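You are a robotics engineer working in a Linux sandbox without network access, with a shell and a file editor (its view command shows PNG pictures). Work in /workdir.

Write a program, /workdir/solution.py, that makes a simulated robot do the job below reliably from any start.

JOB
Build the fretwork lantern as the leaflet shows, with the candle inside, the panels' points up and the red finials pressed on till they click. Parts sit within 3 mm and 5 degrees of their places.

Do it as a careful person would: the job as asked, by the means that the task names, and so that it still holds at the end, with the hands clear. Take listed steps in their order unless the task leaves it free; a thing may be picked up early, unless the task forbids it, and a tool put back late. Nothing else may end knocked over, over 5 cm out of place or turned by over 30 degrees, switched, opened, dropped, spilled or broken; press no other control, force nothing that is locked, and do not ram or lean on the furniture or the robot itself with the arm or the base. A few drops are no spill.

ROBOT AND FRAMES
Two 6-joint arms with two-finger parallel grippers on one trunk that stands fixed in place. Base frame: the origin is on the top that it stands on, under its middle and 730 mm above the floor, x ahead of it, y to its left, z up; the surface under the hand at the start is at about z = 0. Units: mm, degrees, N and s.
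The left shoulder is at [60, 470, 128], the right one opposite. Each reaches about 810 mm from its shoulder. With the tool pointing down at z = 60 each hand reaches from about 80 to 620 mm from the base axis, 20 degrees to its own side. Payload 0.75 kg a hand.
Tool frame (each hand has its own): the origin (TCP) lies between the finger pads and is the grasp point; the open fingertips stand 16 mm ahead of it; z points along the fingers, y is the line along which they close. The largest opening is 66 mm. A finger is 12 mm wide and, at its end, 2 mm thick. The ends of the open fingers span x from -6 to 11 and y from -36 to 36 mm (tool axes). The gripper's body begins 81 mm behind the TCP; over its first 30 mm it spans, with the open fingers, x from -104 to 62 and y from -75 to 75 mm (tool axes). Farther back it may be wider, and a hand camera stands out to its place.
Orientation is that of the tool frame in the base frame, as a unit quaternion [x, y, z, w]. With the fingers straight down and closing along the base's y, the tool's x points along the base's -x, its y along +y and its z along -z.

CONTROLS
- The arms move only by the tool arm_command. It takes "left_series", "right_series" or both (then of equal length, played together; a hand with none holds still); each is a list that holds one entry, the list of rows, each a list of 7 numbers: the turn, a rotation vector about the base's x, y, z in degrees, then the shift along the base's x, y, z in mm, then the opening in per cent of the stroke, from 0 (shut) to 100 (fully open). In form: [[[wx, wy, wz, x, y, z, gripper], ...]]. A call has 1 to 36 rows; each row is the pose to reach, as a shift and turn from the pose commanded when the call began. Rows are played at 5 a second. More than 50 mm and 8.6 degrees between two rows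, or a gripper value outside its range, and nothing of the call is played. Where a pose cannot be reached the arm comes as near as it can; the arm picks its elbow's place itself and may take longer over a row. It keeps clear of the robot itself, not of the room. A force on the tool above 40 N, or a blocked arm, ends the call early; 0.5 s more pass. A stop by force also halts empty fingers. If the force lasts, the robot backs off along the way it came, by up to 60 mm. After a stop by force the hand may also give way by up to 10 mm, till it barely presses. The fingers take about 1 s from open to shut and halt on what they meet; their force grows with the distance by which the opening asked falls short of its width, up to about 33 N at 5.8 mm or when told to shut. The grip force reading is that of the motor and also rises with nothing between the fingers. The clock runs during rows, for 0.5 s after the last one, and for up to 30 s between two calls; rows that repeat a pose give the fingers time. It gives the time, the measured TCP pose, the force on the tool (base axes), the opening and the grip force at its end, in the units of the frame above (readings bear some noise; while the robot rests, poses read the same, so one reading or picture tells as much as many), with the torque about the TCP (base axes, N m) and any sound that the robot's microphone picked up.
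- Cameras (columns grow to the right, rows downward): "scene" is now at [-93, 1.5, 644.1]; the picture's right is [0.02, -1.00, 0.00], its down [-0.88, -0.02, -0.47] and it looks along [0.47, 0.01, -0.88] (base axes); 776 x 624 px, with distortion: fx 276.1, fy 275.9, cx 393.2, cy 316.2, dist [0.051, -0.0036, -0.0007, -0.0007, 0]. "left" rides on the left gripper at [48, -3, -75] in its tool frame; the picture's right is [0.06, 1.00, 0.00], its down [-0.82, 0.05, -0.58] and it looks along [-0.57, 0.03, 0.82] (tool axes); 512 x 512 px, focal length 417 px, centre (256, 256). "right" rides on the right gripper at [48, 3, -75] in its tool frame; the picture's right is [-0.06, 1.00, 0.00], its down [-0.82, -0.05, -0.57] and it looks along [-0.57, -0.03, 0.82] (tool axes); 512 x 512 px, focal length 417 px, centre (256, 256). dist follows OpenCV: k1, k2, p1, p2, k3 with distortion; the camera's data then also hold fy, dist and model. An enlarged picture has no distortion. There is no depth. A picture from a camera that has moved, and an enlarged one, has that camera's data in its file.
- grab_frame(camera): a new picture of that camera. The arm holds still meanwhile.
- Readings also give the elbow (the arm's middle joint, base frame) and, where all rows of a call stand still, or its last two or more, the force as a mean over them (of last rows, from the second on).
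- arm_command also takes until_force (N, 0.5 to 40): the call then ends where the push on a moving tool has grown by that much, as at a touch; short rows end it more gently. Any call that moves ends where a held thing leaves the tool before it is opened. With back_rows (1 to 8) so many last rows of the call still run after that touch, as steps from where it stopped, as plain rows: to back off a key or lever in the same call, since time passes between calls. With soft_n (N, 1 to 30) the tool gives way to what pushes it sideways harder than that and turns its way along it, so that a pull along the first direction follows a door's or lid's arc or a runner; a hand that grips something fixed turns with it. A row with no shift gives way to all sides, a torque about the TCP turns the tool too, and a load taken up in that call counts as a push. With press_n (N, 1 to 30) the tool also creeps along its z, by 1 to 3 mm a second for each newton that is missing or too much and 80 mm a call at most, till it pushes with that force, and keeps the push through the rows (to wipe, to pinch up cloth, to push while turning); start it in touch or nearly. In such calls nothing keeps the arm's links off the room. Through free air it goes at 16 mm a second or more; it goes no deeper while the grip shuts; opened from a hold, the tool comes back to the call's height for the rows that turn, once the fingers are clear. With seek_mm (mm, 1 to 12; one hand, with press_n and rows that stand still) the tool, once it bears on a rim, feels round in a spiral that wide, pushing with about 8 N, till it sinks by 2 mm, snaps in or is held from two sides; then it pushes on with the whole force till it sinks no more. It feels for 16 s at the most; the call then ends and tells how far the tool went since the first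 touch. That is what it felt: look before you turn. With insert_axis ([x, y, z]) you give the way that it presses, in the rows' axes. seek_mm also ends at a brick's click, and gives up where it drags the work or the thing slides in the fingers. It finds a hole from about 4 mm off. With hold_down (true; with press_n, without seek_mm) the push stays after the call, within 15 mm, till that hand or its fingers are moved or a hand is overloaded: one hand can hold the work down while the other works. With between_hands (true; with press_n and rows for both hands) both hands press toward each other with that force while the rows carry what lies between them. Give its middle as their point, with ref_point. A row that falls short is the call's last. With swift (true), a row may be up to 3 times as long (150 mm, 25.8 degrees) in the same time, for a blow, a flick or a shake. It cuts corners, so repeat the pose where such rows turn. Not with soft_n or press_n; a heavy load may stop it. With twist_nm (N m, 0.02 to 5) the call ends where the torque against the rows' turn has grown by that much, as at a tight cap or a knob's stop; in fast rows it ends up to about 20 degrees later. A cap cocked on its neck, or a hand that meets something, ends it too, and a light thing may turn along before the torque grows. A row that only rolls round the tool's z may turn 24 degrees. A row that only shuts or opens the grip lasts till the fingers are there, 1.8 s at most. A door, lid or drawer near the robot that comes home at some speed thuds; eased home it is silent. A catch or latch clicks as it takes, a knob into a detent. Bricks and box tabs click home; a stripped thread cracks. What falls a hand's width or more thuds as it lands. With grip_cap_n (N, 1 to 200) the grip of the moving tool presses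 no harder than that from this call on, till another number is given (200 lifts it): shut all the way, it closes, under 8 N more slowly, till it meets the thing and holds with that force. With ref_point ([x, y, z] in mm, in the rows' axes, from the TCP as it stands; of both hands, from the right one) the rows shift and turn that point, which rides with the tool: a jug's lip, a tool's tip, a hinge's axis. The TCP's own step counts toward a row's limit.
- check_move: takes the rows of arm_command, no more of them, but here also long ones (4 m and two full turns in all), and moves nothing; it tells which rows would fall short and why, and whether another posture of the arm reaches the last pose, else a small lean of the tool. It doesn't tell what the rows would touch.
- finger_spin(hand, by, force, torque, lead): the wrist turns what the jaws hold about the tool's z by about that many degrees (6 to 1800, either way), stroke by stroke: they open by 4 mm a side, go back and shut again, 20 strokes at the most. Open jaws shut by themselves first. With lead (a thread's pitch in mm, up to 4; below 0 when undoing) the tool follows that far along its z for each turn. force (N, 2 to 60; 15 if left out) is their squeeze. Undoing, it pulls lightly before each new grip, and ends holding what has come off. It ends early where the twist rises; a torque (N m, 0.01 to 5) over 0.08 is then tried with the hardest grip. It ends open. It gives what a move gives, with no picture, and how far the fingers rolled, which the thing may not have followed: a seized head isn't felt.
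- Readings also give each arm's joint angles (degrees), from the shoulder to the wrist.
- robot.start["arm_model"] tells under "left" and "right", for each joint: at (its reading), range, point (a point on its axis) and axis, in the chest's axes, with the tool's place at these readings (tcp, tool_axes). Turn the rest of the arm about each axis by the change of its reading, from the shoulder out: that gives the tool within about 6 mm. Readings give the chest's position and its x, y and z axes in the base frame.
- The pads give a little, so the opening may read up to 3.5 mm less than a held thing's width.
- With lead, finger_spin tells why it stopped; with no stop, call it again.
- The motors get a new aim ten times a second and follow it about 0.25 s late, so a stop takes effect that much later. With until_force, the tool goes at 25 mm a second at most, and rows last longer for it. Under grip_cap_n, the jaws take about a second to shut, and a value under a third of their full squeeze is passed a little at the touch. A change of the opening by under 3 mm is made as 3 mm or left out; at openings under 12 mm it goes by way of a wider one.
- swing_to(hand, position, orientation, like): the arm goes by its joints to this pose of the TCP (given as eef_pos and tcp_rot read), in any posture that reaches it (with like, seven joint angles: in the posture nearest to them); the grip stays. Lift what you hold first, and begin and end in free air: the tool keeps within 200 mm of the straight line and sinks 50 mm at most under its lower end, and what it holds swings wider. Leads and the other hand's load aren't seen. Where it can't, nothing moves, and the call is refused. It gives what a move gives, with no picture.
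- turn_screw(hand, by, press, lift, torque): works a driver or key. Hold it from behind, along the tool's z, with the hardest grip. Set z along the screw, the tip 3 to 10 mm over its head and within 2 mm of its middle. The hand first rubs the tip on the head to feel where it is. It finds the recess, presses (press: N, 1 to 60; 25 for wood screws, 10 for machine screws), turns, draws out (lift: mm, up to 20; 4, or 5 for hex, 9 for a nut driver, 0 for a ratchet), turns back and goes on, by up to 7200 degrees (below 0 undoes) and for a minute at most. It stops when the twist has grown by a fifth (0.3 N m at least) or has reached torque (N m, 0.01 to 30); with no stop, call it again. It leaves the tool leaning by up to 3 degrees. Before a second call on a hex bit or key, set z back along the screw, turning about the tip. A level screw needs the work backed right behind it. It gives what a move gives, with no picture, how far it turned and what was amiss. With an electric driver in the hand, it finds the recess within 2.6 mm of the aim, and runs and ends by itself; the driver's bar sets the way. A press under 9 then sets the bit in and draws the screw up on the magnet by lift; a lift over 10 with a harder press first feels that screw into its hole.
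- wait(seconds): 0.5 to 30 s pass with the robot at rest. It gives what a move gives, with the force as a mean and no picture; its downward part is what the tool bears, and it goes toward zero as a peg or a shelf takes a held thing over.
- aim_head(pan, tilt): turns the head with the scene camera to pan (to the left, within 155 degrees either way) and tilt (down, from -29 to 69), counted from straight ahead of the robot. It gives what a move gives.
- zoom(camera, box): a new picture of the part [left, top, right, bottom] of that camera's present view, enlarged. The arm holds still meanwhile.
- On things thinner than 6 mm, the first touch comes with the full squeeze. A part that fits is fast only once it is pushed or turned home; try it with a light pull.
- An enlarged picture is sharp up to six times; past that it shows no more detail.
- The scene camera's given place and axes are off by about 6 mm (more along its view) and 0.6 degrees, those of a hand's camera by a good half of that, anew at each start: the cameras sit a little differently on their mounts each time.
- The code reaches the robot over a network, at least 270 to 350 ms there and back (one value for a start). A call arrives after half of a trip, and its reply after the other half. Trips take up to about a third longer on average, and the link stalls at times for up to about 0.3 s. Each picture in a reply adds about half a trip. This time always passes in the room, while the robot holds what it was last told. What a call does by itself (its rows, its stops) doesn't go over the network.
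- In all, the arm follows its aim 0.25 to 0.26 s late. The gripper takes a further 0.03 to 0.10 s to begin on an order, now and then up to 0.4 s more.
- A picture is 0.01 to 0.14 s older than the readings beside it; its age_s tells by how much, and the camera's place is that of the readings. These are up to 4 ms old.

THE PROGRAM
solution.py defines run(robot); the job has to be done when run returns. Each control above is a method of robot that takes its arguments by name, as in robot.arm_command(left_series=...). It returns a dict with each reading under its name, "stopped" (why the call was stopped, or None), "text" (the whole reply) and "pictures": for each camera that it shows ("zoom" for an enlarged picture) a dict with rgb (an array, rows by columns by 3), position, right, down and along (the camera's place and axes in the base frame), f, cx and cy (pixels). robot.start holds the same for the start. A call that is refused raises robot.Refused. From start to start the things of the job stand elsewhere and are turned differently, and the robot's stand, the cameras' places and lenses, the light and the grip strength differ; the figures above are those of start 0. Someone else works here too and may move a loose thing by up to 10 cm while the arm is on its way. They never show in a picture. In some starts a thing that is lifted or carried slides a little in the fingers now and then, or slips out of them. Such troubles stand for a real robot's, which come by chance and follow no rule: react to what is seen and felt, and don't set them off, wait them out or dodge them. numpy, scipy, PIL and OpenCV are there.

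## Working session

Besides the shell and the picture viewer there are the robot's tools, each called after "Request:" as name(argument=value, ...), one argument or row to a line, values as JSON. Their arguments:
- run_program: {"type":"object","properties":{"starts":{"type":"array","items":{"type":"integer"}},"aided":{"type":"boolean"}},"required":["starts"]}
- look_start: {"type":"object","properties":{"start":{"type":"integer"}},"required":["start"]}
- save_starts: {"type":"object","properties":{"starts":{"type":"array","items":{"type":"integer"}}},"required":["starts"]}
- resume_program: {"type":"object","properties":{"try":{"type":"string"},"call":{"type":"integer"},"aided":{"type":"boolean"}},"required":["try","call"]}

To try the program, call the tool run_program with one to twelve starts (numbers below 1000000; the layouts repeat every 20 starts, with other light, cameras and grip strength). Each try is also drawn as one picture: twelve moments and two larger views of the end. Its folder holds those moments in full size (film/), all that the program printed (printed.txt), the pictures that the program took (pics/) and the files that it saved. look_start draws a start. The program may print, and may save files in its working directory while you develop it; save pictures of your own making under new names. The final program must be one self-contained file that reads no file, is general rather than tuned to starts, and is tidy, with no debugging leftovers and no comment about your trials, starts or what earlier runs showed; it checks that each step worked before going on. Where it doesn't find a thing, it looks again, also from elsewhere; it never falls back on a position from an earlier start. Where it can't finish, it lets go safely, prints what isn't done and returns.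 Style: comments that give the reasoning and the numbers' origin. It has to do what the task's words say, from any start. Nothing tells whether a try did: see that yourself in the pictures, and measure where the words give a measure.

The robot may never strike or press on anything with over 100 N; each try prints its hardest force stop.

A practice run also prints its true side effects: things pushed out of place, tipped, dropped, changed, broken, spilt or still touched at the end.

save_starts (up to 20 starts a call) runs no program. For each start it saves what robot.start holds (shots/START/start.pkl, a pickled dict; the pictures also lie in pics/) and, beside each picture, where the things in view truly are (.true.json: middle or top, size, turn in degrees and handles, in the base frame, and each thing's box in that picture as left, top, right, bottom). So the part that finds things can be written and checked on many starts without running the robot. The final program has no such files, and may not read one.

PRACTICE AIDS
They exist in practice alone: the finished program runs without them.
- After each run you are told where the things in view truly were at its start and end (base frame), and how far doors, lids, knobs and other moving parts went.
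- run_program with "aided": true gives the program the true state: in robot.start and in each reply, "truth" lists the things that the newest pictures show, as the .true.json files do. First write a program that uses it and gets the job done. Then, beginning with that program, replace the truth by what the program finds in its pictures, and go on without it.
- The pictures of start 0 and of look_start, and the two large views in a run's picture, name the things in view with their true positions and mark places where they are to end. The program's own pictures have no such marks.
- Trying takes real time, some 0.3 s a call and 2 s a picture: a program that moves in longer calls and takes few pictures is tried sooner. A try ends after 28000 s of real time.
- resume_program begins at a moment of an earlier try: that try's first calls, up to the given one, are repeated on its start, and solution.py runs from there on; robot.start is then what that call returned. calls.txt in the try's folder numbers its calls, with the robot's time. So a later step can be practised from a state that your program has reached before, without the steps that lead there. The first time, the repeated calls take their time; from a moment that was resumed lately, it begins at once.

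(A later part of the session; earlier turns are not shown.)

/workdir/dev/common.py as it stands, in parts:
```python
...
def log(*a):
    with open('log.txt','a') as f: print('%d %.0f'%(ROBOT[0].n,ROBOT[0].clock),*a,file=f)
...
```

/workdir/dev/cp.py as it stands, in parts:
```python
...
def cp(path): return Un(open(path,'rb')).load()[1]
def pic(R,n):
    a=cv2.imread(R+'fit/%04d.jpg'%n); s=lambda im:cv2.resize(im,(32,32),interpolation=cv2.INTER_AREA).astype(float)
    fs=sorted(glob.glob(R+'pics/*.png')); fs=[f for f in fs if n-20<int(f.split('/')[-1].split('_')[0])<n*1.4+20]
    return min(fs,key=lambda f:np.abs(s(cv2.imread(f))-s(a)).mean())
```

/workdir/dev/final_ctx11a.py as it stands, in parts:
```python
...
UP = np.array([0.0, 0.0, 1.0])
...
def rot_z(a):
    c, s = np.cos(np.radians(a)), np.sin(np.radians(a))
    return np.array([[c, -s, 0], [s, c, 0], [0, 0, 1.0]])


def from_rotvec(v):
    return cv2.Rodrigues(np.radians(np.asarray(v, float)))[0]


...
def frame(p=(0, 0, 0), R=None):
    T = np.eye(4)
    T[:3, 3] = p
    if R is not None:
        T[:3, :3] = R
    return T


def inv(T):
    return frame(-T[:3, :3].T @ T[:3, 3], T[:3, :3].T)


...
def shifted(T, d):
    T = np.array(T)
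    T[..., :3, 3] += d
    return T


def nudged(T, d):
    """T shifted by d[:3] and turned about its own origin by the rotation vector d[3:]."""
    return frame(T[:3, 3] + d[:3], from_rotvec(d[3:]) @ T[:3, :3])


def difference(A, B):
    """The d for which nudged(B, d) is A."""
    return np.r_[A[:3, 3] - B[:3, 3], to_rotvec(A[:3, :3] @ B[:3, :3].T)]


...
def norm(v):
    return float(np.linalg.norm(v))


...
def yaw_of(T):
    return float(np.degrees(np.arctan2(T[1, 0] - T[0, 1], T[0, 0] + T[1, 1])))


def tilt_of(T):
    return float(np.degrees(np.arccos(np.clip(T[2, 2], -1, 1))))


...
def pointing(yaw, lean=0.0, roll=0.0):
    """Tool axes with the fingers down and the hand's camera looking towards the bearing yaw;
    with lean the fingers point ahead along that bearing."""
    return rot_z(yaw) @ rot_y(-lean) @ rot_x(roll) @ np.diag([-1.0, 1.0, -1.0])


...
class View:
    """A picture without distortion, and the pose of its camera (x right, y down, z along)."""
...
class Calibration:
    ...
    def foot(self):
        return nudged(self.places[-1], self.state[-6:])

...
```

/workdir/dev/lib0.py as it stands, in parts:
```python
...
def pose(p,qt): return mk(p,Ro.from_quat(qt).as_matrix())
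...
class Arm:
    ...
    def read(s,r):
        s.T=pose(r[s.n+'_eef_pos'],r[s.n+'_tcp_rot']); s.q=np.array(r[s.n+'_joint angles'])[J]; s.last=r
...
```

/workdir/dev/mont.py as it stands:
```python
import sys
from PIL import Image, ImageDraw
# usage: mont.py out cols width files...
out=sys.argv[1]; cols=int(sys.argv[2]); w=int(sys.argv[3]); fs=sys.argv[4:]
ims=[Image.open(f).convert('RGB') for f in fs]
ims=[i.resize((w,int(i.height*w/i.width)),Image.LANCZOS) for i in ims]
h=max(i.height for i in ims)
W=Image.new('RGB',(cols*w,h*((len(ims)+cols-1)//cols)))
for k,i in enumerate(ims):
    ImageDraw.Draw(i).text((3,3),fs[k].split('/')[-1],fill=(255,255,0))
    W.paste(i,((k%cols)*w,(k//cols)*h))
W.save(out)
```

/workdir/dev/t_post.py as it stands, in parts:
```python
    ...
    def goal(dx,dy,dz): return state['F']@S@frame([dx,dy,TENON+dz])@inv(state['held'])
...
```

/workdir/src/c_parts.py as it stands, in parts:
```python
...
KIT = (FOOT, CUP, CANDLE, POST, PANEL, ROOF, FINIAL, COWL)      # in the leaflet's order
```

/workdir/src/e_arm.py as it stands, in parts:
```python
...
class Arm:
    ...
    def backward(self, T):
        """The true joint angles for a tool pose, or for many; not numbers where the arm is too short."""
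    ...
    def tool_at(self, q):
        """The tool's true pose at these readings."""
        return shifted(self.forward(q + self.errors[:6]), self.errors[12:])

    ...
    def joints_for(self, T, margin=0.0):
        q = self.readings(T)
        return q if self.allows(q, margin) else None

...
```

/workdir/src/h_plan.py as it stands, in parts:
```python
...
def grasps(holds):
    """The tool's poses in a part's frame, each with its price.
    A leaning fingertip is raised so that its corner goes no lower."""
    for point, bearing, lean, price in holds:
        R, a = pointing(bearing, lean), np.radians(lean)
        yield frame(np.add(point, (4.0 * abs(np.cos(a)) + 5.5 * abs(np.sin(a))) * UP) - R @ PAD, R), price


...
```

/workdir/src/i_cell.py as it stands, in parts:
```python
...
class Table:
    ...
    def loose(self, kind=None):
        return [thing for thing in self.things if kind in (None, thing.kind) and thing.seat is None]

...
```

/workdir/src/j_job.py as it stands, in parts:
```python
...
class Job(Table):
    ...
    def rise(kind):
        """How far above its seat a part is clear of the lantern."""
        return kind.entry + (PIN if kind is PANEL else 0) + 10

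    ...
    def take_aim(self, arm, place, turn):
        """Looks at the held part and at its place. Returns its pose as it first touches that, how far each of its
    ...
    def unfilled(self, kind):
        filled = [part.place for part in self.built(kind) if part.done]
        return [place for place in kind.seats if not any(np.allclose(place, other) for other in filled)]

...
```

```bash
cd /workdir && python3 - <<'E'
import glob,re,os,collections
import numpy as np
np.set_printoptions(precision=1,suppress=True,linewidth=200)
S=collections.defaultdict(list)
for d in sorted(glob.glob('/workdir/runs/04[125]*_start*')+glob.glob('/workdir/runs/05[145]*_start*')):
    f=d+'/log.txt'
    if not os.path.exists(f): continue
    last=None
    for l in open(f):
        m=re.match(r'(\d+) (\d+) (\w+) (direct|RELAY|ASIDE)',l)
        if m: last=m.group(3)
        if '   hold ' in l:
            v=[float(x) for x in l.split('[')[1].split(']')[0].split()]
            S[last].append(v)
for k,v in S.items():
    v=np.array(v); print(k,len(v),'z pct',np.percentile(v[:,2],[0,2,10,50,90,98,100]),'x pct',np.percentile(v[:,0],[0,2,50,98,100]))
E
cat src/f_calib.py
```

```text
foot 54 z pct [-1.4 -1.2 -0.9  0.2  1.2  2.1  2.2] x pct [-2.1 -1.8 -0.3  2.   2.5]
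cup 54 z pct [-5.  -2.3 -1.4 -0.2  0.7  1.4  2.4] x pct [-2.  -1.3 -0.   1.   2.1]
candle 55 z pct [-7.2 -2.5 -1.3  0.1  1.   1.4  1.4] x pct [-2.5 -2.5  0.1  2.9  3. ]
post 200 z pct [-2.1 -1.  -0.5  0.2  0.8  1.6  8.5] x pct [-3.5 -2.2 -0.1  2.3  2.7]
panel 194 z pct [-2.4 -1.4 -0.9  0.1  1.9  3.8 11.3] x pct [-8.2 -5.2 -0.6  3.2  5. ]
roof 52 z pct [-2.9 -1.   0.1  1.1  2.6  3.8  4.3] x pct [-2.5 -1.9 -0.3  1.4  1.6]
finial 228 z pct [-3.2 -2.4 -1.8 -0.7  0.5  1.   3.2] x pct [-2.4 -2.   0.3  2.4  3.3]
cowl 49 z pct [-1.5 -1.5 -0.8 -0.2  0.5  1.2  2.1] x pct [-2.2 -1.7  0.4  1.7  2.5]


# ----------------------------------------------------------------------------
# Calibration. Pictures of the foot from many postures give the errors of each arm's joint
# zeros, camera mount and base; those alone explain the true poses to about 0.2 mm.
# ----------------------------------------------------------------------------
class Calibration:
    # Spread of the errors: joint zeros (degrees), the mount (mm, degrees) and the base (mm).
    ARM_SIGMA = np.array([1.2, 1.2, 1.2, 3.0, 3.0, 3.0, 3.0, 3.0, 3.0, 0.35, 0.35, 0.35, 4.0, 4.0, 0.7])
    # What the model leaves unexplained in one picture (mm, degrees).
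    REST = np.diag([0.18, 0.18, 0.18, 0.06, 0.06, 0.06]) ** 2
    SIGHT = np.diag([0.15, 0.15, 0.3, 0.2, 0.2, 0.08]) ** 2     # and what a fit of the foot typically leaves open

    def __init__(self, arms):
        self.arms = list(arms)
        self.sigma = np.tile(self.ARM_SIGMA, len(self.arms))
        self.state = np.zeros(len(self.sigma))      # the arms' errors, then six for each place of the foot
        self.covariance = np.diag(self.sigma ** 2)
        self.places = []
        self.sights = []

    def new_place(self, guess, shift, turn):
        """The foot lies flat on the table, somewhere near guess."""
        sigma = [shift, shift, 0.3, 0.05, 0.05, turn]
        self.places.append(guess)
        self.sigma, self.state = np.r_[self.sigma, sigma], np.r_[self.state, np.zeros(6)]
        grown = np.diag(self.sigma ** 2)
        grown[:-6, :-6] = self.covariance
        self.covariance = grown

    @property
    def foot(self):
        return nudged(self.places[-1], self.state[-6:])

    def _columns(self, arm, place):
        return np.r_[15 * self.arms.index(arm) + np.arange(15), 15 * len(self.arms) + 6 * place + np.arange(6)]

    def _miss(self, arm, q, seen, place):
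        """How far a sight of the foot (its pose in the camera's frame) is from the foot, and the Jacobian."""
        columns = self._columns(arm, place)

        def miss(x):
            return difference(arm.camera_at(q, x[:15]) @ seen, nudged(self.places[place], x[15:]))

        here = miss(self.state[columns])
        J = np.zeros((6, len(self.state)))
        J[:, columns] = np.array([miss(self.state[columns] + 0.01 * step) - here for step in np.eye(21)]).T / 0.01
        return here, J

    def jacobian(self, arm, q):
        return self._miss(arm, q, inv(arm.camera_at(q)) @ self.foot, len(self.places) - 1)[1]

    def observe(self, arm, view, others):
        """Fits the foot in a picture from the arm's camera and learns from it. Returns whether it was found."""
        J = self.jacobian(arm, view.q)
        spread = J @ self.covariance @ J.T * 1.5 + 16 * self.REST
        guesses = [self.foot]
        if np.trace(spread[:2, :2]) > 60:       # too vague for the edges alone: begin where the foot's colour is
            gain = spread[:, :2] @ np.linalg.inv(spread[:2, :2] + 30 * np.eye(2))
            search = Search(view, [])
            proposals = search.proposals(FOOT, FOOT.rests[0], search.likeness(FOOT), 1)
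            shifts = [difference(T, self.foot)[:2] for T in proposals]
            guesses += [nudged(self.foot, gain @ d) for d in shifts if d @ np.linalg.solve(spread[:2, :2], d) < 20]
            spread = spread - gain @ spread[:2]
        fit = max((fit_pose([view], FOOT.shape, guess, spread, others, tries=2500) for guess in guesses),
                  key=lambda fit: fit.merit)
        fit = fit_pose([view], FOOT.shape, fit.pose, [2, 2, 2, 1, 1, 1], others, tries=300)
        if fit.support < 0.8 or fit.count < 90:
            return False
        self.sights.append((arm, view.q, inv(view.pose) @ fit.pose, len(self.places) - 1,
                            np.linalg.inv(fit.covariance + self.REST)))
        for _ in range(2):
            H = np.diag(self.sigma ** -2.0)
            g = H @ self.state
            for *sight, weight in self.sights:
                miss, J = self._miss(*sight)
                weight = weight / (1 + miss @ weight @ miss / 30)       # a wrong fit mustn't spoil the rest
                H, g = H + J.T @ weight @ J, g + J.T @ weight @ miss
            self.covariance = np.linalg.inv(H)
            self.state = self.state - self.covariance @ g
        for k, each in enumerate(self.arms):
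            each.errors = self.state[15 * k:15 * k + 15]
        return True

    def worth(self, arm, q):
        """What a picture from this posture would tell, in nats."""
        J = self.jacobian(arm, q)
        news = np.linalg.solve(self.REST + self.SIGHT, J @ self.covariance @ J.T)
        return 0.5 * np.linalg.slogdet(np.eye(6) + news)[1]
```

```bash
cd /workdir && n=$(grep -n "swung" runs/055_start55/log.txt | head -1 | cut -d: -f1); tail -n +$((n-14)) runs/055_start55/log.txt | grep -v "settle\|guides\|  reg " | head -44 | cut -c1-190
```

```text
536 1199    left at 0.85 59 [ 0.26 -0.38  1.34  0.02  0.26 -0.  ] 1
542 1220    ! arm_command None ['heard: snap']
542 1220    press left 9 [ 0.18  1.55 -1.49] [ 0.38 -0.05 -0.07] [0.0, -0.1, 13.0]
544 1225 checkpoint install13
544 1225 finial direct right 2.6 lean 30 [68.7, -136.6, -0.8, -0.0, -0.5, -15.0] [220.9, 114.4, 138.8, 0.0, 0.0, -69.8]
547 1234    seen 0.99 [-0.38  0.33 -1.37 -0.   -0.18 -0.  ]
553 1245    hold [-1.29  0.11  0.24 -0.03 -0.32  0.27] 21.1
556 1252    SLID 0.73 [  0.94  -2.55   2.96 -17.39  -6.46   0.06]
556 1252    aim 0 miss [ 3.76 -5.55  7.6 ] turn [-17.88  -6.24   0.36] reg [-0.81 -0.32  0.38]
556 1252 TROUBLE the finial has swung round in the fingers
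569 1266    lantern 0.85 491 [ 0.09 -0.04 -0.28  0.05 -0.1  -0.06]
572 1274    SLID 0.81 [ 0.11  3.15  1.75 19.05  1.11 -0.08]
572 1274    aim 0 miss [ 2.17  7.43 14.29] turn [19.39  1.12 -0.02] reg [0. 0. 0.]
572 1274 TROUBLE the finial has swung round in the fingers
582 1282    lantern 0.84 357 [ 0.12 -0.03 -0.07 -0.01 -0.    0.06]
585 1298    SLID 0.95 [ 0.01 -0.22 -4.14 -0.53  0.44  0.01]
589 1305    seen 1.0 [ 0.94 -0.09  0.78 -0.23 -0.88  0.  ]
589 1305 finial direct left 2.3 lean 30 [230.1, -160.3, -1.8, 0.6, -0.8, -104.8] [221.2, 114.7, 138.8, 0.0, 0.0, -70.2]
592 1320    seen 0.99 [-1.8  -1.59  1.13  0.41  0.39  0.  ]
597 1329    hold [-0.88  0.02 -0.89  0.1   0.36  0.1 ] 22.0
600 1336    aim 0 miss [-0.1  2.8 10.2] turn [-1.59 -0.62 -0.33] reg [-0.3  -0.32 -0.46]
606 1347    try 1 miss [ 0.08  1.11 -5.56] -5.6 turn [-0.52 -0.2  -0.29] F [0.0, -0.9, 0.0] reg [-0.5  -0.05 -0.79]
607 1351    lower 0 3.0 [ 0.44 -1.4   2.58 -0.87 -0.3   0.03] [0.6, 0.7, 2.5]
611 1355    left at 0.8 247 [0.02 0.46 1.81 0.48 0.3  0.  ] 2
611 1355    left at 0.94 120 [-0.09  0.48  1.44  0.28  0.38  0.  ] 1
615 1367    ! arm_command None ['heard: snap']
615 1367    press left 9 [ 0.34  0.19 -1.35] [-0.03 -0.08  0.04] [0.4, -0.9, 11.3]
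617 1372 checkpoint install14
617 1372 finial direct right 2.7 lean 30 [18.8, -276.1, -0.3, -0.5, -0.5, -0.0] [204.9, 24.1, 138.8, 0.0, 0.0, -25.2]
620 1381    seen 0.99 [ 0.11 -0.03 -1.34  0.06 -0.14  0.  ]
626 1391    hold [-0.22  0.1   0.52  0.13 -0.39  0.06] 21.7
629 1398    SLID 0.84 [ 0.57 -0.26  1.31 -1.88 -3.86  0.06]
629 1398    aim 0 miss [ 0.63 -1.09  4.89] turn [-2.53 -3.67 -0.06] reg [ 0.02 -0.5   0.03]
635 1408    try 1 miss [-0.85  0.99  0.18] 0.2 turn [1.2  1.12 0.17] F [-0.5, -0.2, 6.2] reg [-0.23  0.03  0.02]
638 1412    aim 1 miss [-1.29  1.11  4.23] turn [0.48 0.29 0.35] reg [ 0.1  -0.23 -0.  ]
644 1423    try 2 miss [-0.15 -0.35 -5.76] -5.8 turn [-0.44  0.3   0.07] F [-0.9, -2.2, -0.8] reg [-0.01 -0.34  0.01]
645 1427    lower 0 3.0 [-0.33  1.59  0.66  0.54  0.11 -0.25] [2.2, 1.7, 5.5]
649 1431    left at 0.87 214 [-0.24 -0.05  1.44  0.73  0.21  0.  ] 2
655 1448    press right 9 [-0.06 -2.05 -1.53] [-0.22  0.05  0.13] [0.4, 1.5, 9.8]
656 1450    ! arm_command None ['heard: snap']
656 1450    press right 12 [-0.39 -2.78 -2.42] [-0.57  0.15  0.14] [0.3, -1.1, 11.4]
658 1455 checkpoint install15
658 1455 cowl direct right 1.0 lean 20 [196.5, -318.5, -0.2, 0.0, -0.2, 120.0] [258.3, 61.4, 130.0, 0.0, 0.0, 79.7]
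660 1461    seen 0.9 [-0.6   0.87  1.04 -0.25  0.01 -0.  ]
```

```bash
cd /workdir && grep -E "^(553|555|556|571|572|628|629) finial" runs/055_start55/fits.txt | cut -c1-170 | head -50; ls runs/055_start55/fit | awk -F. '$1>=553 && $1<=572' | tr '\n' ' '; cd runs/055_start55/fit && python3 /workdir/dev/mont.py /tmp/m.png 3 520 0553.jpg 0555.jpg 0556.jpg
```

```text
553 finial 0.92 553:56/61 moved [ 0.4   0.01 -0.53 -0.16 -0.21 -0.  ] sd [0.4  0.39 0.38 1.47 1.47 1.5 ]
553 finial 0.92 553:56/61 moved [ 0.53 -0.03 -0.52 -0.29 -0.71  0.03] sd [0.62 0.32 0.42 1.21 2.32 0.91]
553 finial 0.92 553:56/61 moved [ 0.42 -0.    4.34 -0.2  -0.33  0.03] sd [0.63 0.32 0.42 1.21 2.33 0.91]
553 finial 0.90 553:55/61 moved [ 0.32  0.01  9.18 -0.12 -0.01  0.04] sd [0.63 0.32 0.41 1.22 2.35 0.91]
555 finial 0.62 555:53/61 556:13/47 moved [-0.06 -0.22 -0.29 -0.38 -0.11 -0.  ] sd [0.18 0.33 0.24 1.22 0.64 0.5 ]
555 finial 0.67 555:32/65 556:47/50 moved [ 0.21 -0.55  2.76  1.03  0.56  0.04] sd [0.26 0.31 0.19 1.25 0.99 0.91]
555 finial 0.66 555:52/63 556:18/48 moved [ 0.47 -0.97  5.76 -2.92 -1.16 -0.  ] sd [0.28 0.35 0.24 1.38 1.09 0.91]
555 finial 0.58 555:49/57 556:17/66 moved [-0.48  0.6   4.86 -0.4   0.36  0.13] sd [0.24 0.32 0.25 1.23 0.92 0.9 ]
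555 finial 0.34 555:48/94 556:11/54 moved [-0.74  1.75 -1.1   6.09  2.52 -0.12] sd [0.19 0.19 0.32 1.59 1.47 1.53]
555 finial 0.56 555:33/94 556:27/41 moved [ 1.23 -2.82  2.57  2.32  1.48 -0.18] sd [0.31 0.39 0.29 1.74 1.49 1.61]
555 finial 0.73 555:50/95 556:34/45 moved [ 1.13 -3.07  3.19 -3.33 -1.22  0.  ] sd [0.25 0.39 0.19 1.59 1.12 1.63]
555 finial 0.67 555:32/65 556:47/50 moved [ 0.12 -0.58  2.77  0.94  0.91  0.11] sd [0.39 0.37 0.19 1.47 1.48 1.62]
555 finial 0.62 555:54/81 556:14/60 moved [-0.75  1.27  1.89  0.11  1.45  0.5 ] sd [0.25 0.28 0.22 1.25 1.04 1.52]
555 finial 0.66 555:67/88 556:14/60 moved [  0.42  -0.4    1.22 -11.74  -4.85  -0.11] sd [0.25 0.31 0.2  1.2  1.04 1.5 ]
555 finial 0.45 555:45/98 556:21/64 moved [-1.12  3.01  3.21 -2.23 -0.42  0.32] sd [0.25 0.19 0.23 1.17 1.28 1.26]
555 finial 0.39 555:53/99 556:22/72 moved [-0.56 -0.5  -4.97  3.63  3.02 -0.75] sd [0.18 0.25 0.33 1.68 1.49 1.48]
555 finial 0.45 555:56/89 556:26/75 moved [-0.53  0.01 -3.45  2.85  2.36 -0.21] sd [0.2  0.18 0.24 0.97 1.19 1.61]
555 finial 0.69 555:63/83 556:21/47 moved [-0.11  0.63 10.56  8.47  3.   -0.04] sd [0.26 0.3  0.2  1.31 1.15 1.63]
555 finial 0.59 555:51/57 556:16/67 moved [-0.73  0.45  4.96 -0.93  1.27  0.3 ] sd [0.31 0.38 0.28 1.43 1.23 1.61]
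555 finial 0.50 555:60/88 556:11/66 moved [-1.24  0.98  8.31  0.34  1.03  0.22] sd [0.27 0.26 0.26 1.03 1.11 1.52]
555 finial 0.46 555:49/76 556:13/81 moved [-0.91  1.52  4.48 -2.21 -2.07 -0.75] sd [0.27 0.35 0.26 1.44 1.17 1.42]
555 finial 0.39 555:43/88 556:18/77 moved [-1.16  2.29  2.18 -1.33 -1.62 -0.97] sd [0.25 0.27 0.29 1.76 1.41 1.24]
555 finial 0.43 555:66/120 556:8/58 moved [-0.36  0.16 -0.13 -0.47  0.52 -0.37] sd [0.22 0.19 0.32 1.42 1.58 1.45]
555 finial 0.40 555:55/101 556:12/71 moved [ 0.13 -0.21  2.83 -2.83 -0.35 -0.25] sd [0.22 0.21 0.3  1.27 1.39 1.57]
555 finial 0.28 555:28/82 556:6/43 moved [ 0.27  1.79 -1.39 -1.34 -0.72 -0.06] sd [0.43 0.53 0.38 2.12 1.83 1.64]
555 finial 0.41 555:25/57 556:20/62 moved [ 0.19 -1.2   5.64 -1.35 -1.19 -0.14] sd [0.45 0.51 0.35 1.97 1.67 1.63]
555 finial 0.43 555:26/74 556:23/76 moved [ 0.    0.43  6.36  0.14 -1.39 -0.54] sd [0.3  0.24 0.29 1.   1.23 1.53]
555 finial 0.40 555:58/83 556:10/85 moved [-0.63  2.46 10.14  2.03 -1.39 -1.21] sd [0.25 0.17 0.33 0.96 1.16 1.36]
555 finial 0.49 555:56/120 556:20/58 moved [-1.67  2.66  2.47  7.01  1.6  -1.21] sd [0.24 0.17 0.3  1.3  1.44 1.17]
571 finial 0.55 571:45/92 572:24/53 moved [ 0.01  0.29  0.02 -0.03  0.04  0.  ] sd [0.14 0.31 0.13 1.14 0.48 0.5 ]
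571 finial 0.55 571:48/94 572:23/53 moved [-0.03  0.43 -0.03  0.4   0.28  0.11] sd [0.2  0.39 0.14 1.48 0.77 1.  ]
571 finial 0.59 571:49/87 572:26/50 moved [-0.75  3.16  0.2   0.63  0.46  0.08] sd [0.2  0.32 0.24 1.34 0.79 1.01]
571 finial 0.57 571:48/86 572:24/49 moved [-0.61  3.    5.06 -0.2   0.06 -0.03] sd [0.2  0.3  0.24 1.3  0.77 1.  ]
571 finial 0.46 571:26/88 572:35/55 moved [ 0.65 -5.12 -0.74 -0.4   0.41 -0.57] sd [0.24 0.39 0.45 2.37 1.55 1.59]
571 finial 0.56 571:45/110 572:38/52 moved [ 0.33 -2.45 -1.3   3.51  0.6  -0.09] sd [0.22 0.25 0.19 1.26 1.24 1.77]
571 finial 0.52 571:32/97 572:36/53 moved [ 0.72 -1.75 -0.65 -1.87 -1.28  0.08] sd [0.25 0.26 0.17 1.2  1.18 1.8 ]
571 finial 0.76 571:56/83 572:45/55 moved [-0.34  4.32  0.37 13.02  1.9   0.42] sd [0.27 0.23 0.15 0.98 1.1  1.63]
571 finial 0.81 571:42/63 572:56/58 moved [ 0.13  3.76  1.61  4.11 -0.21 -0.2 ] sd [0.36 0.22 0.17 0.93 1.34 1.62]
571 finial 0.80 571:42/63 572:56/58 moved [ 0.28  1.67  1.99 -9.97 -1.31 -0.14] sd [0.37 0.22 0.18 0.95 1.37 1.62]
571 finial 0.50 571:22/78 572:44/62 moved [  0.52   2.35   2.32 -12.51  -0.14   1.17] sd [0.39 0.19 0.24 1.06 1.48 1.55]
571 finial 0.47 571:44/94 572:21/52 moved [-0.21 -2.38  4.62  4.92  0.52 -0.01] sd [0.24 0.33 0.35 1.91 1.5  1.65]
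571 finial 0.46 571:50/107 572:15/47 moved [-0.69 -0.28  4.27  1.94  1.27 -0.37] sd [0.24 0.26 0.25 1.3  1.33 1.77]
571 finial 0.52 571:32/97 572:36/53 moved [ 0.72 -1.75  9.34 -1.89 -1.25  0.08] sd [0.25 0.26 0.17 1.19 1.18 1.8 ]
571 finial 0.68 571:60/92 572:32/54 moved [ 0.2   3.52 10.12 10.6  -0.01 -0.3 ] sd [0.32 0.32 0.16 1.24 1.21 1.67]
571 finial 0.74 571:56/83 572:46/57 moved [ 0.27  2.37 11.21 -1.27 -0.71 -0.19] sd [0.41 0.3  0.16 1.23 1.51 1.69]
571 finial 0.34 571:31/79 572:22/89 moved [-1.97  8.83 -1.85  2.28  0.76  0.01] sd [0.3  0.22 0.29 1.18 1.27 1.46]
571 finial 0.09 571:7/98 572:12/38 moved [-1.1  -3.62 -3.21  0.26 -0.3  -1.04] sd [0.3  0.36 0.4  2.21 1.44 1.39]
571 finial 0.42 571:34/77 572:15/50 moved [-0.46 -0.36 10.96  3.6   0.57 -0.15] sd [0.28 0.39 0.4  2.27 1.55 1.68]
571 finial 0.45 571:73/108 572:18/81 moved [-1.4   5.28  4.83  3.16  1.32 -0.33] sd [0.17 0.27 0.22 1.34 1.15 1.76]
571 finial 0.43 571:58/101 572:18/85 moved [-1.41  7.56  2.95 -0.86 -0.23 -0.09] sd [0.19 0.21 0.2  1.2  1.04 1.8 ]
0553.jpg 0555.jpg 0556.jpg 0571.jpg 0572.jpg 
```

View /tmp/m.png

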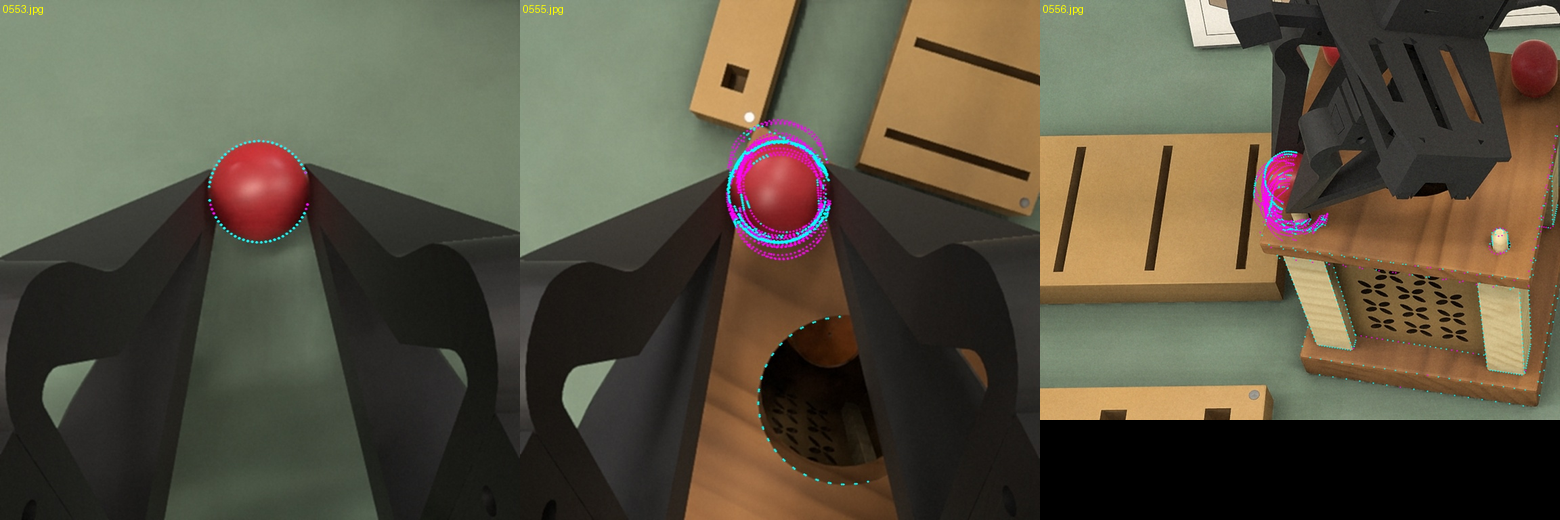

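```bash
cd /workdir && cat src/d_fit.py | sed -n 1,200p; grep -n "def correct" -A8 src/*.py
```

```text
# ----------------------------------------------------------------------------
# Pictures, and fitting a shape's edges to them.
# ----------------------------------------------------------------------------
class View:
    """A picture without distortion, and the pose of its camera (x right, y down, z along)."""

    def __init__(self, picture):
        self.rgb = picture["rgb"]
        self.smooth = cv2.GaussianBlur(self.rgb.astype(np.float32), (0, 0), 0.7)
        axes = np.c_[picture["right"], picture["down"], picture["along"]]
        self.pose = frame(picture["position"], Rotation.from_matrix(axes).as_matrix())
        self.f = picture["f"]
        # The given centre counts from the picture's corner, array indices from the first pixel's middle.
        self.centre = np.array([picture["cx"], picture["cy"]]) - 0.5
        self.size = np.array(self.rgb.shape[1::-1])
        self.tool = frame()     # the pose of the hand that the camera rides on
        self.screens = []       # the parts of the robot that are in the picture

    def correct(self, C):
        """Moves the camera, and the robot with it."""
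        self.pose, self.tool = C @ self.pose, C @ self.tool
        self.screens = [(solid, C @ T) for solid, T in self.screens]

    @property
    def eye(self):
        return self.pose[:3, 3]

    def project(self, points):
        c = apply(inv(self.pose), points)
        return self.centre + self.f * c[..., :2] / np.maximum(c[..., 2:], 1e-3)

    def ray(self, pixel):
        xy = (np.asarray(pixel, float) - self.centre) / self.f
        return np.concatenate([xy, np.ones_like(xy[..., :1])], axis=-1) @ self.pose[:3, :3].T

    def on_level(self, pixel, z):
        d = self.ray(pixel)
        return self.eye + d * (z - self.eye[2]) / np.minimum(d[..., 2:], -1e-3)

    def shows(self, points, border=3):
        uv = self.project(points)
        return ((uv > border) & (uv < self.size - 1 - border)).all(axis=-1)

    def colours(self, uv):
        uv = np.asarray(uv, np.float32)
        grid = uv.reshape(uv.shape[0], -1, 2)
        out = cv2.remap(self.smooth, grid[..., 0], grid[..., 1], cv2.INTER_LINEAR, borderMode=cv2.BORDER_REPLICATE)
        return out.reshape(*uv.shape[:-1], 3)


def enlarged(robot, camera, view, point, times):
    """A new picture of what a camera with this view has round a point, enlarged so many times."""
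    half = view.size / times / 2
    middle = np.clip(view.project(point), half, view.size - half)
    return View(robot.zoom(camera=camera, box=np.r_[middle - half, middle + half].tolist())["pictures"]["zoom"])


def warmth(rgb):
    """Every part of the kit is redder than it is blue; the table, the leaflet and the robot are not."""
    return (rgb[..., 0] - rgb[..., 2]) / (rgb[..., 0] + rgb[..., 2] + 12.0)


class Matches:
    """For each visible edge sample of a shape: the likeliest picture edges along its normal."""
    PEAKS = 4

    def __init__(self, view, shape, T, others, spread):
        rows = shape.seen_from(apply(inv(T), view.eye))
        points = apply(T, rows[:, :3])
        along = view.project(points + 0.01 * rows[:, 3:6] @ T[:3, :3].T) - view.project(points)
        depth = (points - view.eye) @ view.pose[:3, 2]
        keep = view.shows(points) & (depth > 10)
        keep &= np.linalg.norm(along, axis=1) * depth / (0.01 * view.f) > 0.08     # not seen end-on
        keep[keep] = ~(hidden(view.eye, points[keep], shape.placed(T), -0.12)
                       | hidden(view.eye, points[keep], others, 0.4)
                       | hidden(view.eye, points[keep], view.screens, 0.0))
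        self.rows, self.points, depth = rows[keep], points[keep], depth[keep]
        self.count = len(self.rows)
        if not self.count:
            return
        along = unit(along[keep])
        self.normal = np.c_[-along[:, 1], along[:, 0]]      # to the edge's right, away from the material
        self.uv = view.project(self.points)
        self.scale = view.f / depth                         # pixels per mm
        slant = ((self.uv - view.centre) / view.f * self.normal).sum(axis=1)
        pull = np.c_[self.normal, -slant] @ view.pose[:3, :3].T * self.scale[:, None]
        self.jacobian = np.c_[pull, np.radians(np.cross(self.points - T[:3, 3], pull))]
        self.doubt = np.sqrt(((self.jacobian @ spread) ** 2).sum(axis=1))
        self._find_peaks(view, along, int(np.clip(2.5 * np.percentile(self.doubt, 90) + 4, 5, 90)))

    def _find_peaks(self, view, along, reach):
        steps = np.arange(-reach - 2, reach + 3, dtype=float)
        line = self.uv[:, None] + steps[None, :, None] * self.normal[:, None]
        profile = sum(view.colours(line + k * along[:, None]) for k in (-1.5, 0, 1.5)) / 3
        change = (profile[:, 2:] - profile[:, :-2]) / 2
        steep = np.linalg.norm(change, axis=2)
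        before, here, after = steep[:, :-2], steep[:, 1:-1], steep[:, 2:]
        inner, outer = profile[:, :-4], profile[:, 4:]
        # Contrast is taken relative to the brightness; 4 % a pixel is about what wood grain gives.
        contrast = here / (np.linalg.norm(profile[:, 2:-2], axis=2) + 40)
        strength = contrast ** 2 / (contrast ** 2 + 0.035 ** 2)
        strength *= (here > before) & (here >= after)
        strength *= np.maximum(warmth(inner), warmth(outer)) > 0.07
        strength *= (self.rows[:, 6, None] != Shape.RIM) | (outer.sum(axis=2) < inner.sum(axis=2))
        inside = ((line[:, 2:-2] > 1) & (line[:, 2:-2] < view.size - 2)).all(axis=2)
        strength *= inside
        offset = steps[2:-2] + 0.5 * (before - after) / np.minimum(before - 2 * here + after, -1e-6) * (strength > 0)
        near = np.exp(-0.5 * (offset / (2 * self.doubt[:, None] + 3)) ** 2)
        best = np.argsort(-strength * near, axis=1)[:, :self.PEAKS]
        self.offset = np.take_along_axis(offset, best, axis=1)
        self.strength = np.take_along_axis(strength, best, axis=1)


class Fit:
    """A fitted pose, its covariance, and the share of the visible edges that were found in the picture."""

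    def __init__(self, pose, covariance, support, count):
        self.pose, self.covariance, self.support, self.count = pose, covariance, support, count

    @property
    def sigma(self):
        return np.sqrt(np.diag(self.covariance))

    @property
    def merit(self):
        """For choosing among fits: edges found count for it, and edges missed count double against it."""
        return self.count * (3 * self.support - 2)


def fit_pose(views, shape, guess, sigma, others=(), tries=1500):
    """The pose near guess at which the shape's edges lie on the pictures' edges.

    sigma says how far off the guess may be: six standard deviations (shift, turn) or a covariance.
    Many poses drawn from that spread are scored first, since a part's edges run close beside
    one another and a plain descent would settle on the wrong one.
    """
    prior = np.diag(np.square(sigma, dtype=float)) if np.ndim(sigma) == 1 else np.array(sigma)
    stiffness, root = np.linalg.inv(prior), np.linalg.cholesky(prior)
    rng = np.random.default_rng(0)
    T, result = guess, Fit(guess, prior, 0.0, 0)
    for share, draws in ((1.0, tries), (0.35, tries // 3), (0.08, 0), (0.02, 0)):
        found = [m for m in (Matches(v, shape, T, others, share * root) for v in views) if m.count]
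        if sum(m.count for m in found) < 6:
            return Fit(guess, prior, 0.0, 0)
        J, offset, strength, doubt, scale, rows = (
            np.concatenate([getattr(m, k) for m in found])
            for k in ("jacobian", "offset", "strength", "doubt", "scale", "rows"))
        weight = rows[:, 7]
        sharp = np.hypot(0.55, 0.1 * scale)         # pixels: blur, and 0.1 mm for the model
        moved = difference(T, guess)

        def agreement(d, width):
            miss = offset - (d @ J.T)[..., None]
            return strength * np.exp(-0.5 * (miss / width[:, None]) ** 2)

        def score(d, width):
            far = np.einsum("...i,ij,...j", d + moved, stiffness, d + moved)
            return agreement(d, width).max(axis=-1) @ weight - 0.004 * weight.sum() * far

        def descend(d, widths):
            for width in widths:
                agree = agreement(d, width)
                total = agree.sum(axis=1)
                target = (agree * offset).sum(axis=1) / (total + 1e-9)
                # Neighbouring samples share their errors, so about three count as one.
                w = weight * total / (total + 0.3) / width ** 2 / 3
                H = J.T @ (J * w[:, None]) + stiffness
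                d = np.linalg.solve(H, J.T @ (w * target) - stiffness @ moved)
            return d, H

        starts = np.zeros((1, 6))
        if draws:
            drawn = (rng.standard_normal((draws, 6)) @ (share * root).T).astype(np.float32)
            marks = np.concatenate([score(part, np.hypot(sharp, 0.25 * doubt))
                                    for part in np.array_split(drawn, 1 + draws // 200)])
            starts = np.vstack([starts, drawn[np.argsort(-marks)[:10]]])
        widths = [np.hypot(sharp, k * doubt) for k in (0.25, 0.25, 0.15, 0.1, 0.05, 0, 0, 0)]
        d, H = max((descend(d, widths) for d in starts), key=lambda r: score(r[0], sharp))
        T = nudged(T, d)
        hits = (np.abs(offset - (J @ d)[:, None]) < 2 * sharp[:, None]) & (strength > 0.25)
        result = Fit(T, np.linalg.inv(H), float(hits.any(axis=1) @ weight / weight.sum()), len(weight))
    return result

src/d_fit.py:20:    def correct(self, C):
src/d_fit.py-21-        """Moves the camera, and the robot with it."""
src/d_fit.py-22-        self.pose, self.tool = C @ self.pose, C @ self.tool
src/d_fit.py-23-        self.screens = [(solid, C @ T) for solid, T in self.screens]
src/d_fit.py-24-
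src/d_fit.py-25-    @property
src/d_fit.py-26-    def eye(self):
src/d_fit.py-27-        return self.pose[:3, 3]
src/d_fit.py-28-
```

```bash
cd /workdir && cat > /tmp/tries.py <<'E'
import glob,re,os,collections,sys
import numpy as np
S=collections.defaultdict(list); SL=[]
for d in sorted(sum((glob.glob('/workdir/runs/%s_start*'%p) for p in sys.argv[1:]),[])):
    f=d+'/log.txt'
    if not os.path.exists(f): continue
    last=None; n=0
    for l in open(f):
        m=re.match(r'(\d+) (\d+) (\w+) (direct|RELAY|ASIDE) (\w+) \S+ lean (-?\d+)',l)
        if m:
            if last and n: S[last[0]].append((n,last[1]))
            last=(m.group(3),int(m.group(6))); n=0
        if '   try ' in l: n+=1
        if 'SLID' in l and float(l.split()[3])<0.86: SL.append((os.path.basename(d),l.split()[0],last,l.split('SLID')[1].strip()))
    if last and n: S[last[0]].append((n,last[1]))
for k,v in S.items():
    print(k,len(v),sorted(collections.Counter(a for a,b in v).items()))
print('finial by lean',{L:round(float(np.mean([a for a,b in S['finial'] if b==L])),2) for L in sorted({b for a,b in S['finial']})})
for s in SL: print(*s)
E
python3 /tmp/tries.py 045 051 054 055
```

```text
cup 36 [(1, 32), (2, 2), (3, 1), (20, 1)]
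candle 35 [(1, 32), (2, 2), (3, 1)]
post 144 [(1, 67), (2, 44), (3, 21), (4, 7), (5, 3), (6, 2)]
panel 142 [(1, 99), (2, 29), (3, 7), (4, 1), (5, 1), (8, 1), (11, 1), (12, 1), (16, 1), (20, 1)]
roof 34 [(1, 30), (2, 3), (3, 1)]
finial 136 [(1, 108), (2, 20), (3, 4), (4, 3), (5, 1)]
cowl 34 [(1, 34)]
finial by lean {0: 1.24, 10: 1.14, 20: 1.17, 30: 1.45, 38: 1.88, 45: 2.0, 51: 1.17}
045_start97 668 ('cowl', 10) 0.81 [  0.09  -0.76 -10.2   -0.57  -1.14  -0.12]
045_start99 692 ('finial', 10) 0.77 [ 1.32  0.18  0.18  0.97 -6.86  0.14]
051_start111 290 ('panel', 30) 0.79 [-0.29 -0.16 -3.27 -2.4   0.9  -0.17]
054_start15 700 ('finial', 30) 0.67 [ 0.4  -1.18  0.39 -7.04 -2.49 -0.02]
054_start35 679 ('finial', 38) 0.73 [ 0.56 -1.19 -0.39 -9.49 -2.04  0.13]
054_start35 704 ('finial', 38) 0.83 [-0.32  0.63  0.38  4.69  1.31  0.64]
054_start35 727 ('finial', 38) 0.75 [ 1.65  1.12 -2.44  2.74  1.28  0.81]
055_start120 428 ('finial', 0) 0.85 [-0.76 -0.41  2.55  1.17 -0.29  0.02]
055_start121 510 ('finial', 10) 0.78 [ 0.8  -0.3   0.35 -1.55 -5.1   0.01]
055_start126 525 ('finial', 10) 0.83 [ 1.69  0.47 -4.05  0.22 -0.07 -0.  ]
055_start133 244 ('panel', 10) 0.84 [-0.28 -1.42 -2.46  3.41 -0.5   0.05]
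055_start138 411 ('roof', 10) 0.78 [-1.08 -1.57 -2.56  0.85 -1.02 -1.67]
055_start139 651 ('cowl', 10) 0.8 [ 0.52  1.33 -2.66 -2.43  1.9   0.06]
055_start55 556 ('finial', 30) 0.73 [  0.94  -2.55   2.96 -17.39  -6.46   0.06]
055_start55 572 ('finial', 30) 0.81 [ 0.11  3.15  1.75 19.05  1.11 -0.08]
055_start55 629 ('finial', 30) 0.84 [ 0.57 -0.26  1.31 -1.88 -3.86  0.06]
```

```bash
cd /workdir && cat dev/cp.py; ls runs/055_start55/pics | sed -n '1,3p;300,306p'; ls runs/055_start55/pics | wc -l; sed -n '553,557p' runs/055_start55/calls.txt | cut -c1-200; f=$(ls runs/055_start55/pics/*.json | tail -1); cat $f; df -h /workdir | tail -1
```

```text
exec(open('/workdir/dev/load.py').read())
def brief(T): return np.r_[T[:3,3],yaw_of(T)].round().astype(int).tolist()
def log(*a): print(*a)
class Un(pickle.Unpickler):
    def persistent_load(s,i):
        K={k.name:k for k in KIT}
        return None if i=='robot' else (K[i[0]].rests+K[i[0]].leanings)[i[1]] if isinstance(i,tuple) else globals()[i[1:]] if i[0]=='#' else K[i]
    def find_class(s,m,n):
        return globals()[n] if n in globals() and isinstance(globals()[n],type) and m not in('numpy','builtins') and not m.startswith('numpy') else super().find_class(m,n)
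def cp(path): return Un(open(path,'rb')).load()[1]
def pic(R,n):
    a=cv2.imread(R+'fit/%04d.jpg'%n); s=lambda im:cv2.resize(im,(32,32),interpolation=cv2.INTER_AREA).astype(float)
    fs=sorted(glob.glob(R+'pics/*.png')); fs=[f for f in fs if n-20<int(f.split('/')[-1].split('_')[0])<n*1.4+20]
    return min(fs,key=lambda f:np.abs(s(cv2.imread(f))-s(a)).mean())
000_left.json
000_left.png
000_right.json
387_zoom.png
394_left.json
394_left.png
395_zoom.json
395_zoom.png
396_zoom.json
396_zoom.png
540
553 1245.2 s grab_frame
554 1251.5 s arm_command
555 1251.8 s grab_frame
556 1252.2 s zoom
557 1256.3 s arm_command
{"position": [-93.0, -0.1, 644.1], "right": [-0.0005, -1.0, 0.0], "down": [-0.8835, 0.0005, -0.4685], "along": [0.4685, -0.0002, -0.8835], "f": 1916.4, "cx": 575.5, "cy": 540.4, "age_s": 0.045}/dev/vda        252G   37G   45G  45% /
```

```bash
cd /workdir && cat > /tmp/ag.py <<'E'
exec(open('/workdir/dev/cp.py').read())
import re,json
np.set_printoptions(precision=2,suppress=True,linewidth=200)
def log(*a): pass
def rd(f):
    p=json.load(open(f[:-3]+'json')); p['rgb']=cv2.imread(f)[...,::-1].copy(); return p
def picmap(R):
    """call number -> file, by order"""
    calls=[l.split() for l in open(R+'calls.txt') if l[0].isdigit()]
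    ns=[int(c[0]) for c in calls if c[3] in('grab_frame','zoom')]
    fs=sorted(glob.glob(R+'pics/*.png'))
    return ns,fs
class Rb:
    Refused=Exception
    def __init__(s,q): s.q=q
    def grab_frame(s,camera): return {'pictures':{camera:s.q.pop(0)}}
    def zoom(s,camera,box): return {'pictures':{'zoom':s.q.pop(0)}}
def cases(R,kinds):
    L=open(R+'log.txt').read().split('\n'); cpn=None; out=[]
    for i,l in enumerate(L):
        w=l.split()
        if len(w)>3 and w[2]=='checkpoint': cpn=w[3]; clean=True; plan=None
        if 'TROUBLE' in l or 'RELAY' in l: clean=False
        if ' direct ' in l: plan=l
        if '   hold ' in l: hold=l
        if '  aim 0 ' in l and clean and plan.split()[2] in kinds: out.append((cpn,plan,hold,int(w[0]),l)); clean=False
    return out
def setup(R,case):
    cpn,plan,hold,n,l=case; j=cp(R+'cp_%s.pkl'%cpn); w=plan.split(); kind={k.name:k for k in KIT}[w[2]]
    arm=j.arms[w[4]=='right']; lean=int(w[7]); src,goal=[np.array(eval(x)) for x in re.findall(r'\[.*?\]',plan)]
    thing=min(j.loose(kind),key=lambda t:norm(t.pose[:3,3]-src[:3])); place=j.unfilled(kind)[0]
    hp,hh=rd(pic(R,n-1)),rd(pic(R,n)); q=arm.backward(View(hp).pose@inv(arm.mount))
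    G=frame(goal[:3],from_rotvec(goal[3:]))
    grasp=min((g for g,_ in grasps(kind.holds) if abs(180-tilt_of(g)-lean)<1),key=lambda g:norm(difference(shifted(G,(j.rise(kind)-kind.proud)*UP)@g,arm.tool_at(q))))
    d=np.array([float(x) for x in hold.split('[')[1].split(']')[0].split()])
    arm.load,arm.hold,arm.opening=thing,nudged(inv(grasp),d),float(hold.split()[-1]); arm.q=q
    j.robot=arm.robot=Rb([hp,hh]); j.lookout=None
    other=j.arms[w[4]!='right']; other.q=other.joints_for(frame([250,-430*other.side,260],pointing(0)))
    return j,arm,place,inv(shifted(j.foot.pose@place,kind.proud*UP))@G
E
cat > /tmp/ag1.py <<'E'
exec(open('/tmp/ag.py').read())
R='/workdir/runs/055_start55/'
for c in cases(R,('finial','cowl','roof')):
    j,arm,place,turn=setup(R,c); H=arm.hold
    mouth,miss,off=j.take_aim(arm,place,frame(R=rot_z(yaw_of(turn))))
    print(c[-1][:110]); print('     ',miss.mean(axis=0),off,difference(arm.hold,H))
E
time python3 /tmp/ag1.py
```

```text
471 1056    aim 0 miss [ 1.39 -0.95  0.83] turn [0.05 1.05 0.36] reg [-0.  0.  0.]
      [ 1.4  -0.95  0.83] [-0.  0.  0.] [-1.38  0.06 -0.26 -0.62  0.92 -0.06]
497 1115    aim 0 miss [0.08 0.51 4.24] turn [-0.21 -0.42 -0.03] reg [0.83 0.28 0.  ]
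      [0.08 0.51 4.24] [0.83 0.28 0.  ] [ 0.24 -0.1  -0.53 -0.05 -1.35  0.  ]
525 1182    aim 0 miss [ 1.51 -2.52  4.89] turn [-1.01  0.3   0.1 ] reg [-0.91 -0.98 -0.59]
      [ 1.51 -2.52  4.89] [-0.91 -0.98 -0.59] [ 0.13 -0.01  0.27 -0.01  0.08  0.01]
556 1252    aim 0 miss [ 3.76 -5.55  7.6 ] turn [-17.88  -6.24   0.36] reg [-0.81 -0.32  0.38]
      [ 3.14 -3.32  5.33] [-0.81 -0.32  0.38] [ -2.21   0.15  -3.01  -0.25 -12.29  -0.11]
629 1398    aim 0 miss [ 0.63 -1.09  4.89] turn [-2.53 -3.67 -0.06] reg [ 0.02 -0.5   0.03]
      [ 0.58 -1.08  4.97] [ 0.02 -0.5   0.03] [-0.38 -0.03 -1.85  0.09 -3.99  0.02]
668 1478    aim 0 miss [ 1.4  -1.75  4.25] turn [-0.19  0.45 -0.47] reg [-0.83  0.13 -0.79]
      [ 1.39 -1.75  4.26] [-0.83  0.13 -0.79] [ 0.05 -0.02 -0.2  -0.08 -0.43  0.03]
real	0m16.050s
user	0m18.301s
sys	0m0.220s
```

```bash
cd /workdir && ls dev | head -80 && wc -l src/* 2>/dev/null || wc -l dev/src/*
```

```text
__pycache__
build.py
cal0.pkl
common.py
cp.py
crop.py
ed.py
entries.py
final_ctx11a.py
hands.pkl
held.pkl
kin.py
layouts.py
lg
lib0.py
lint.py
load.py
mock.py
mockall
mont.py
own.pkl
plot.py
posts.pkl
resume.txt
src_ctx10
src_ctx11a
src_ctx8
src_ctx9
stats.py
sum.py
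t_body.py
t_det.py
t_fine.py
t_foot.py
t_hand.py
t_head.py
t_inj.py
t_jam.py
t_measure.py
t_one.py
t_ov.py
t_plan.py
t_post.py
t_reach.py
t_refind.py
t_rest.py
t_run.py
t_self.py
t_tiles.py
t_waist.py
   126 src/a_geom.py
   149 src/b_shape.py
   210 src/c_parts.py
   184 src/d_fit.py
   287 src/e_arm.py
    89 src/f_calib.py
   172 src/g_survey.py
   219 src/h_plan.py
   386 src/i_cell.py
   601 src/j_job.py
  2423 total
```

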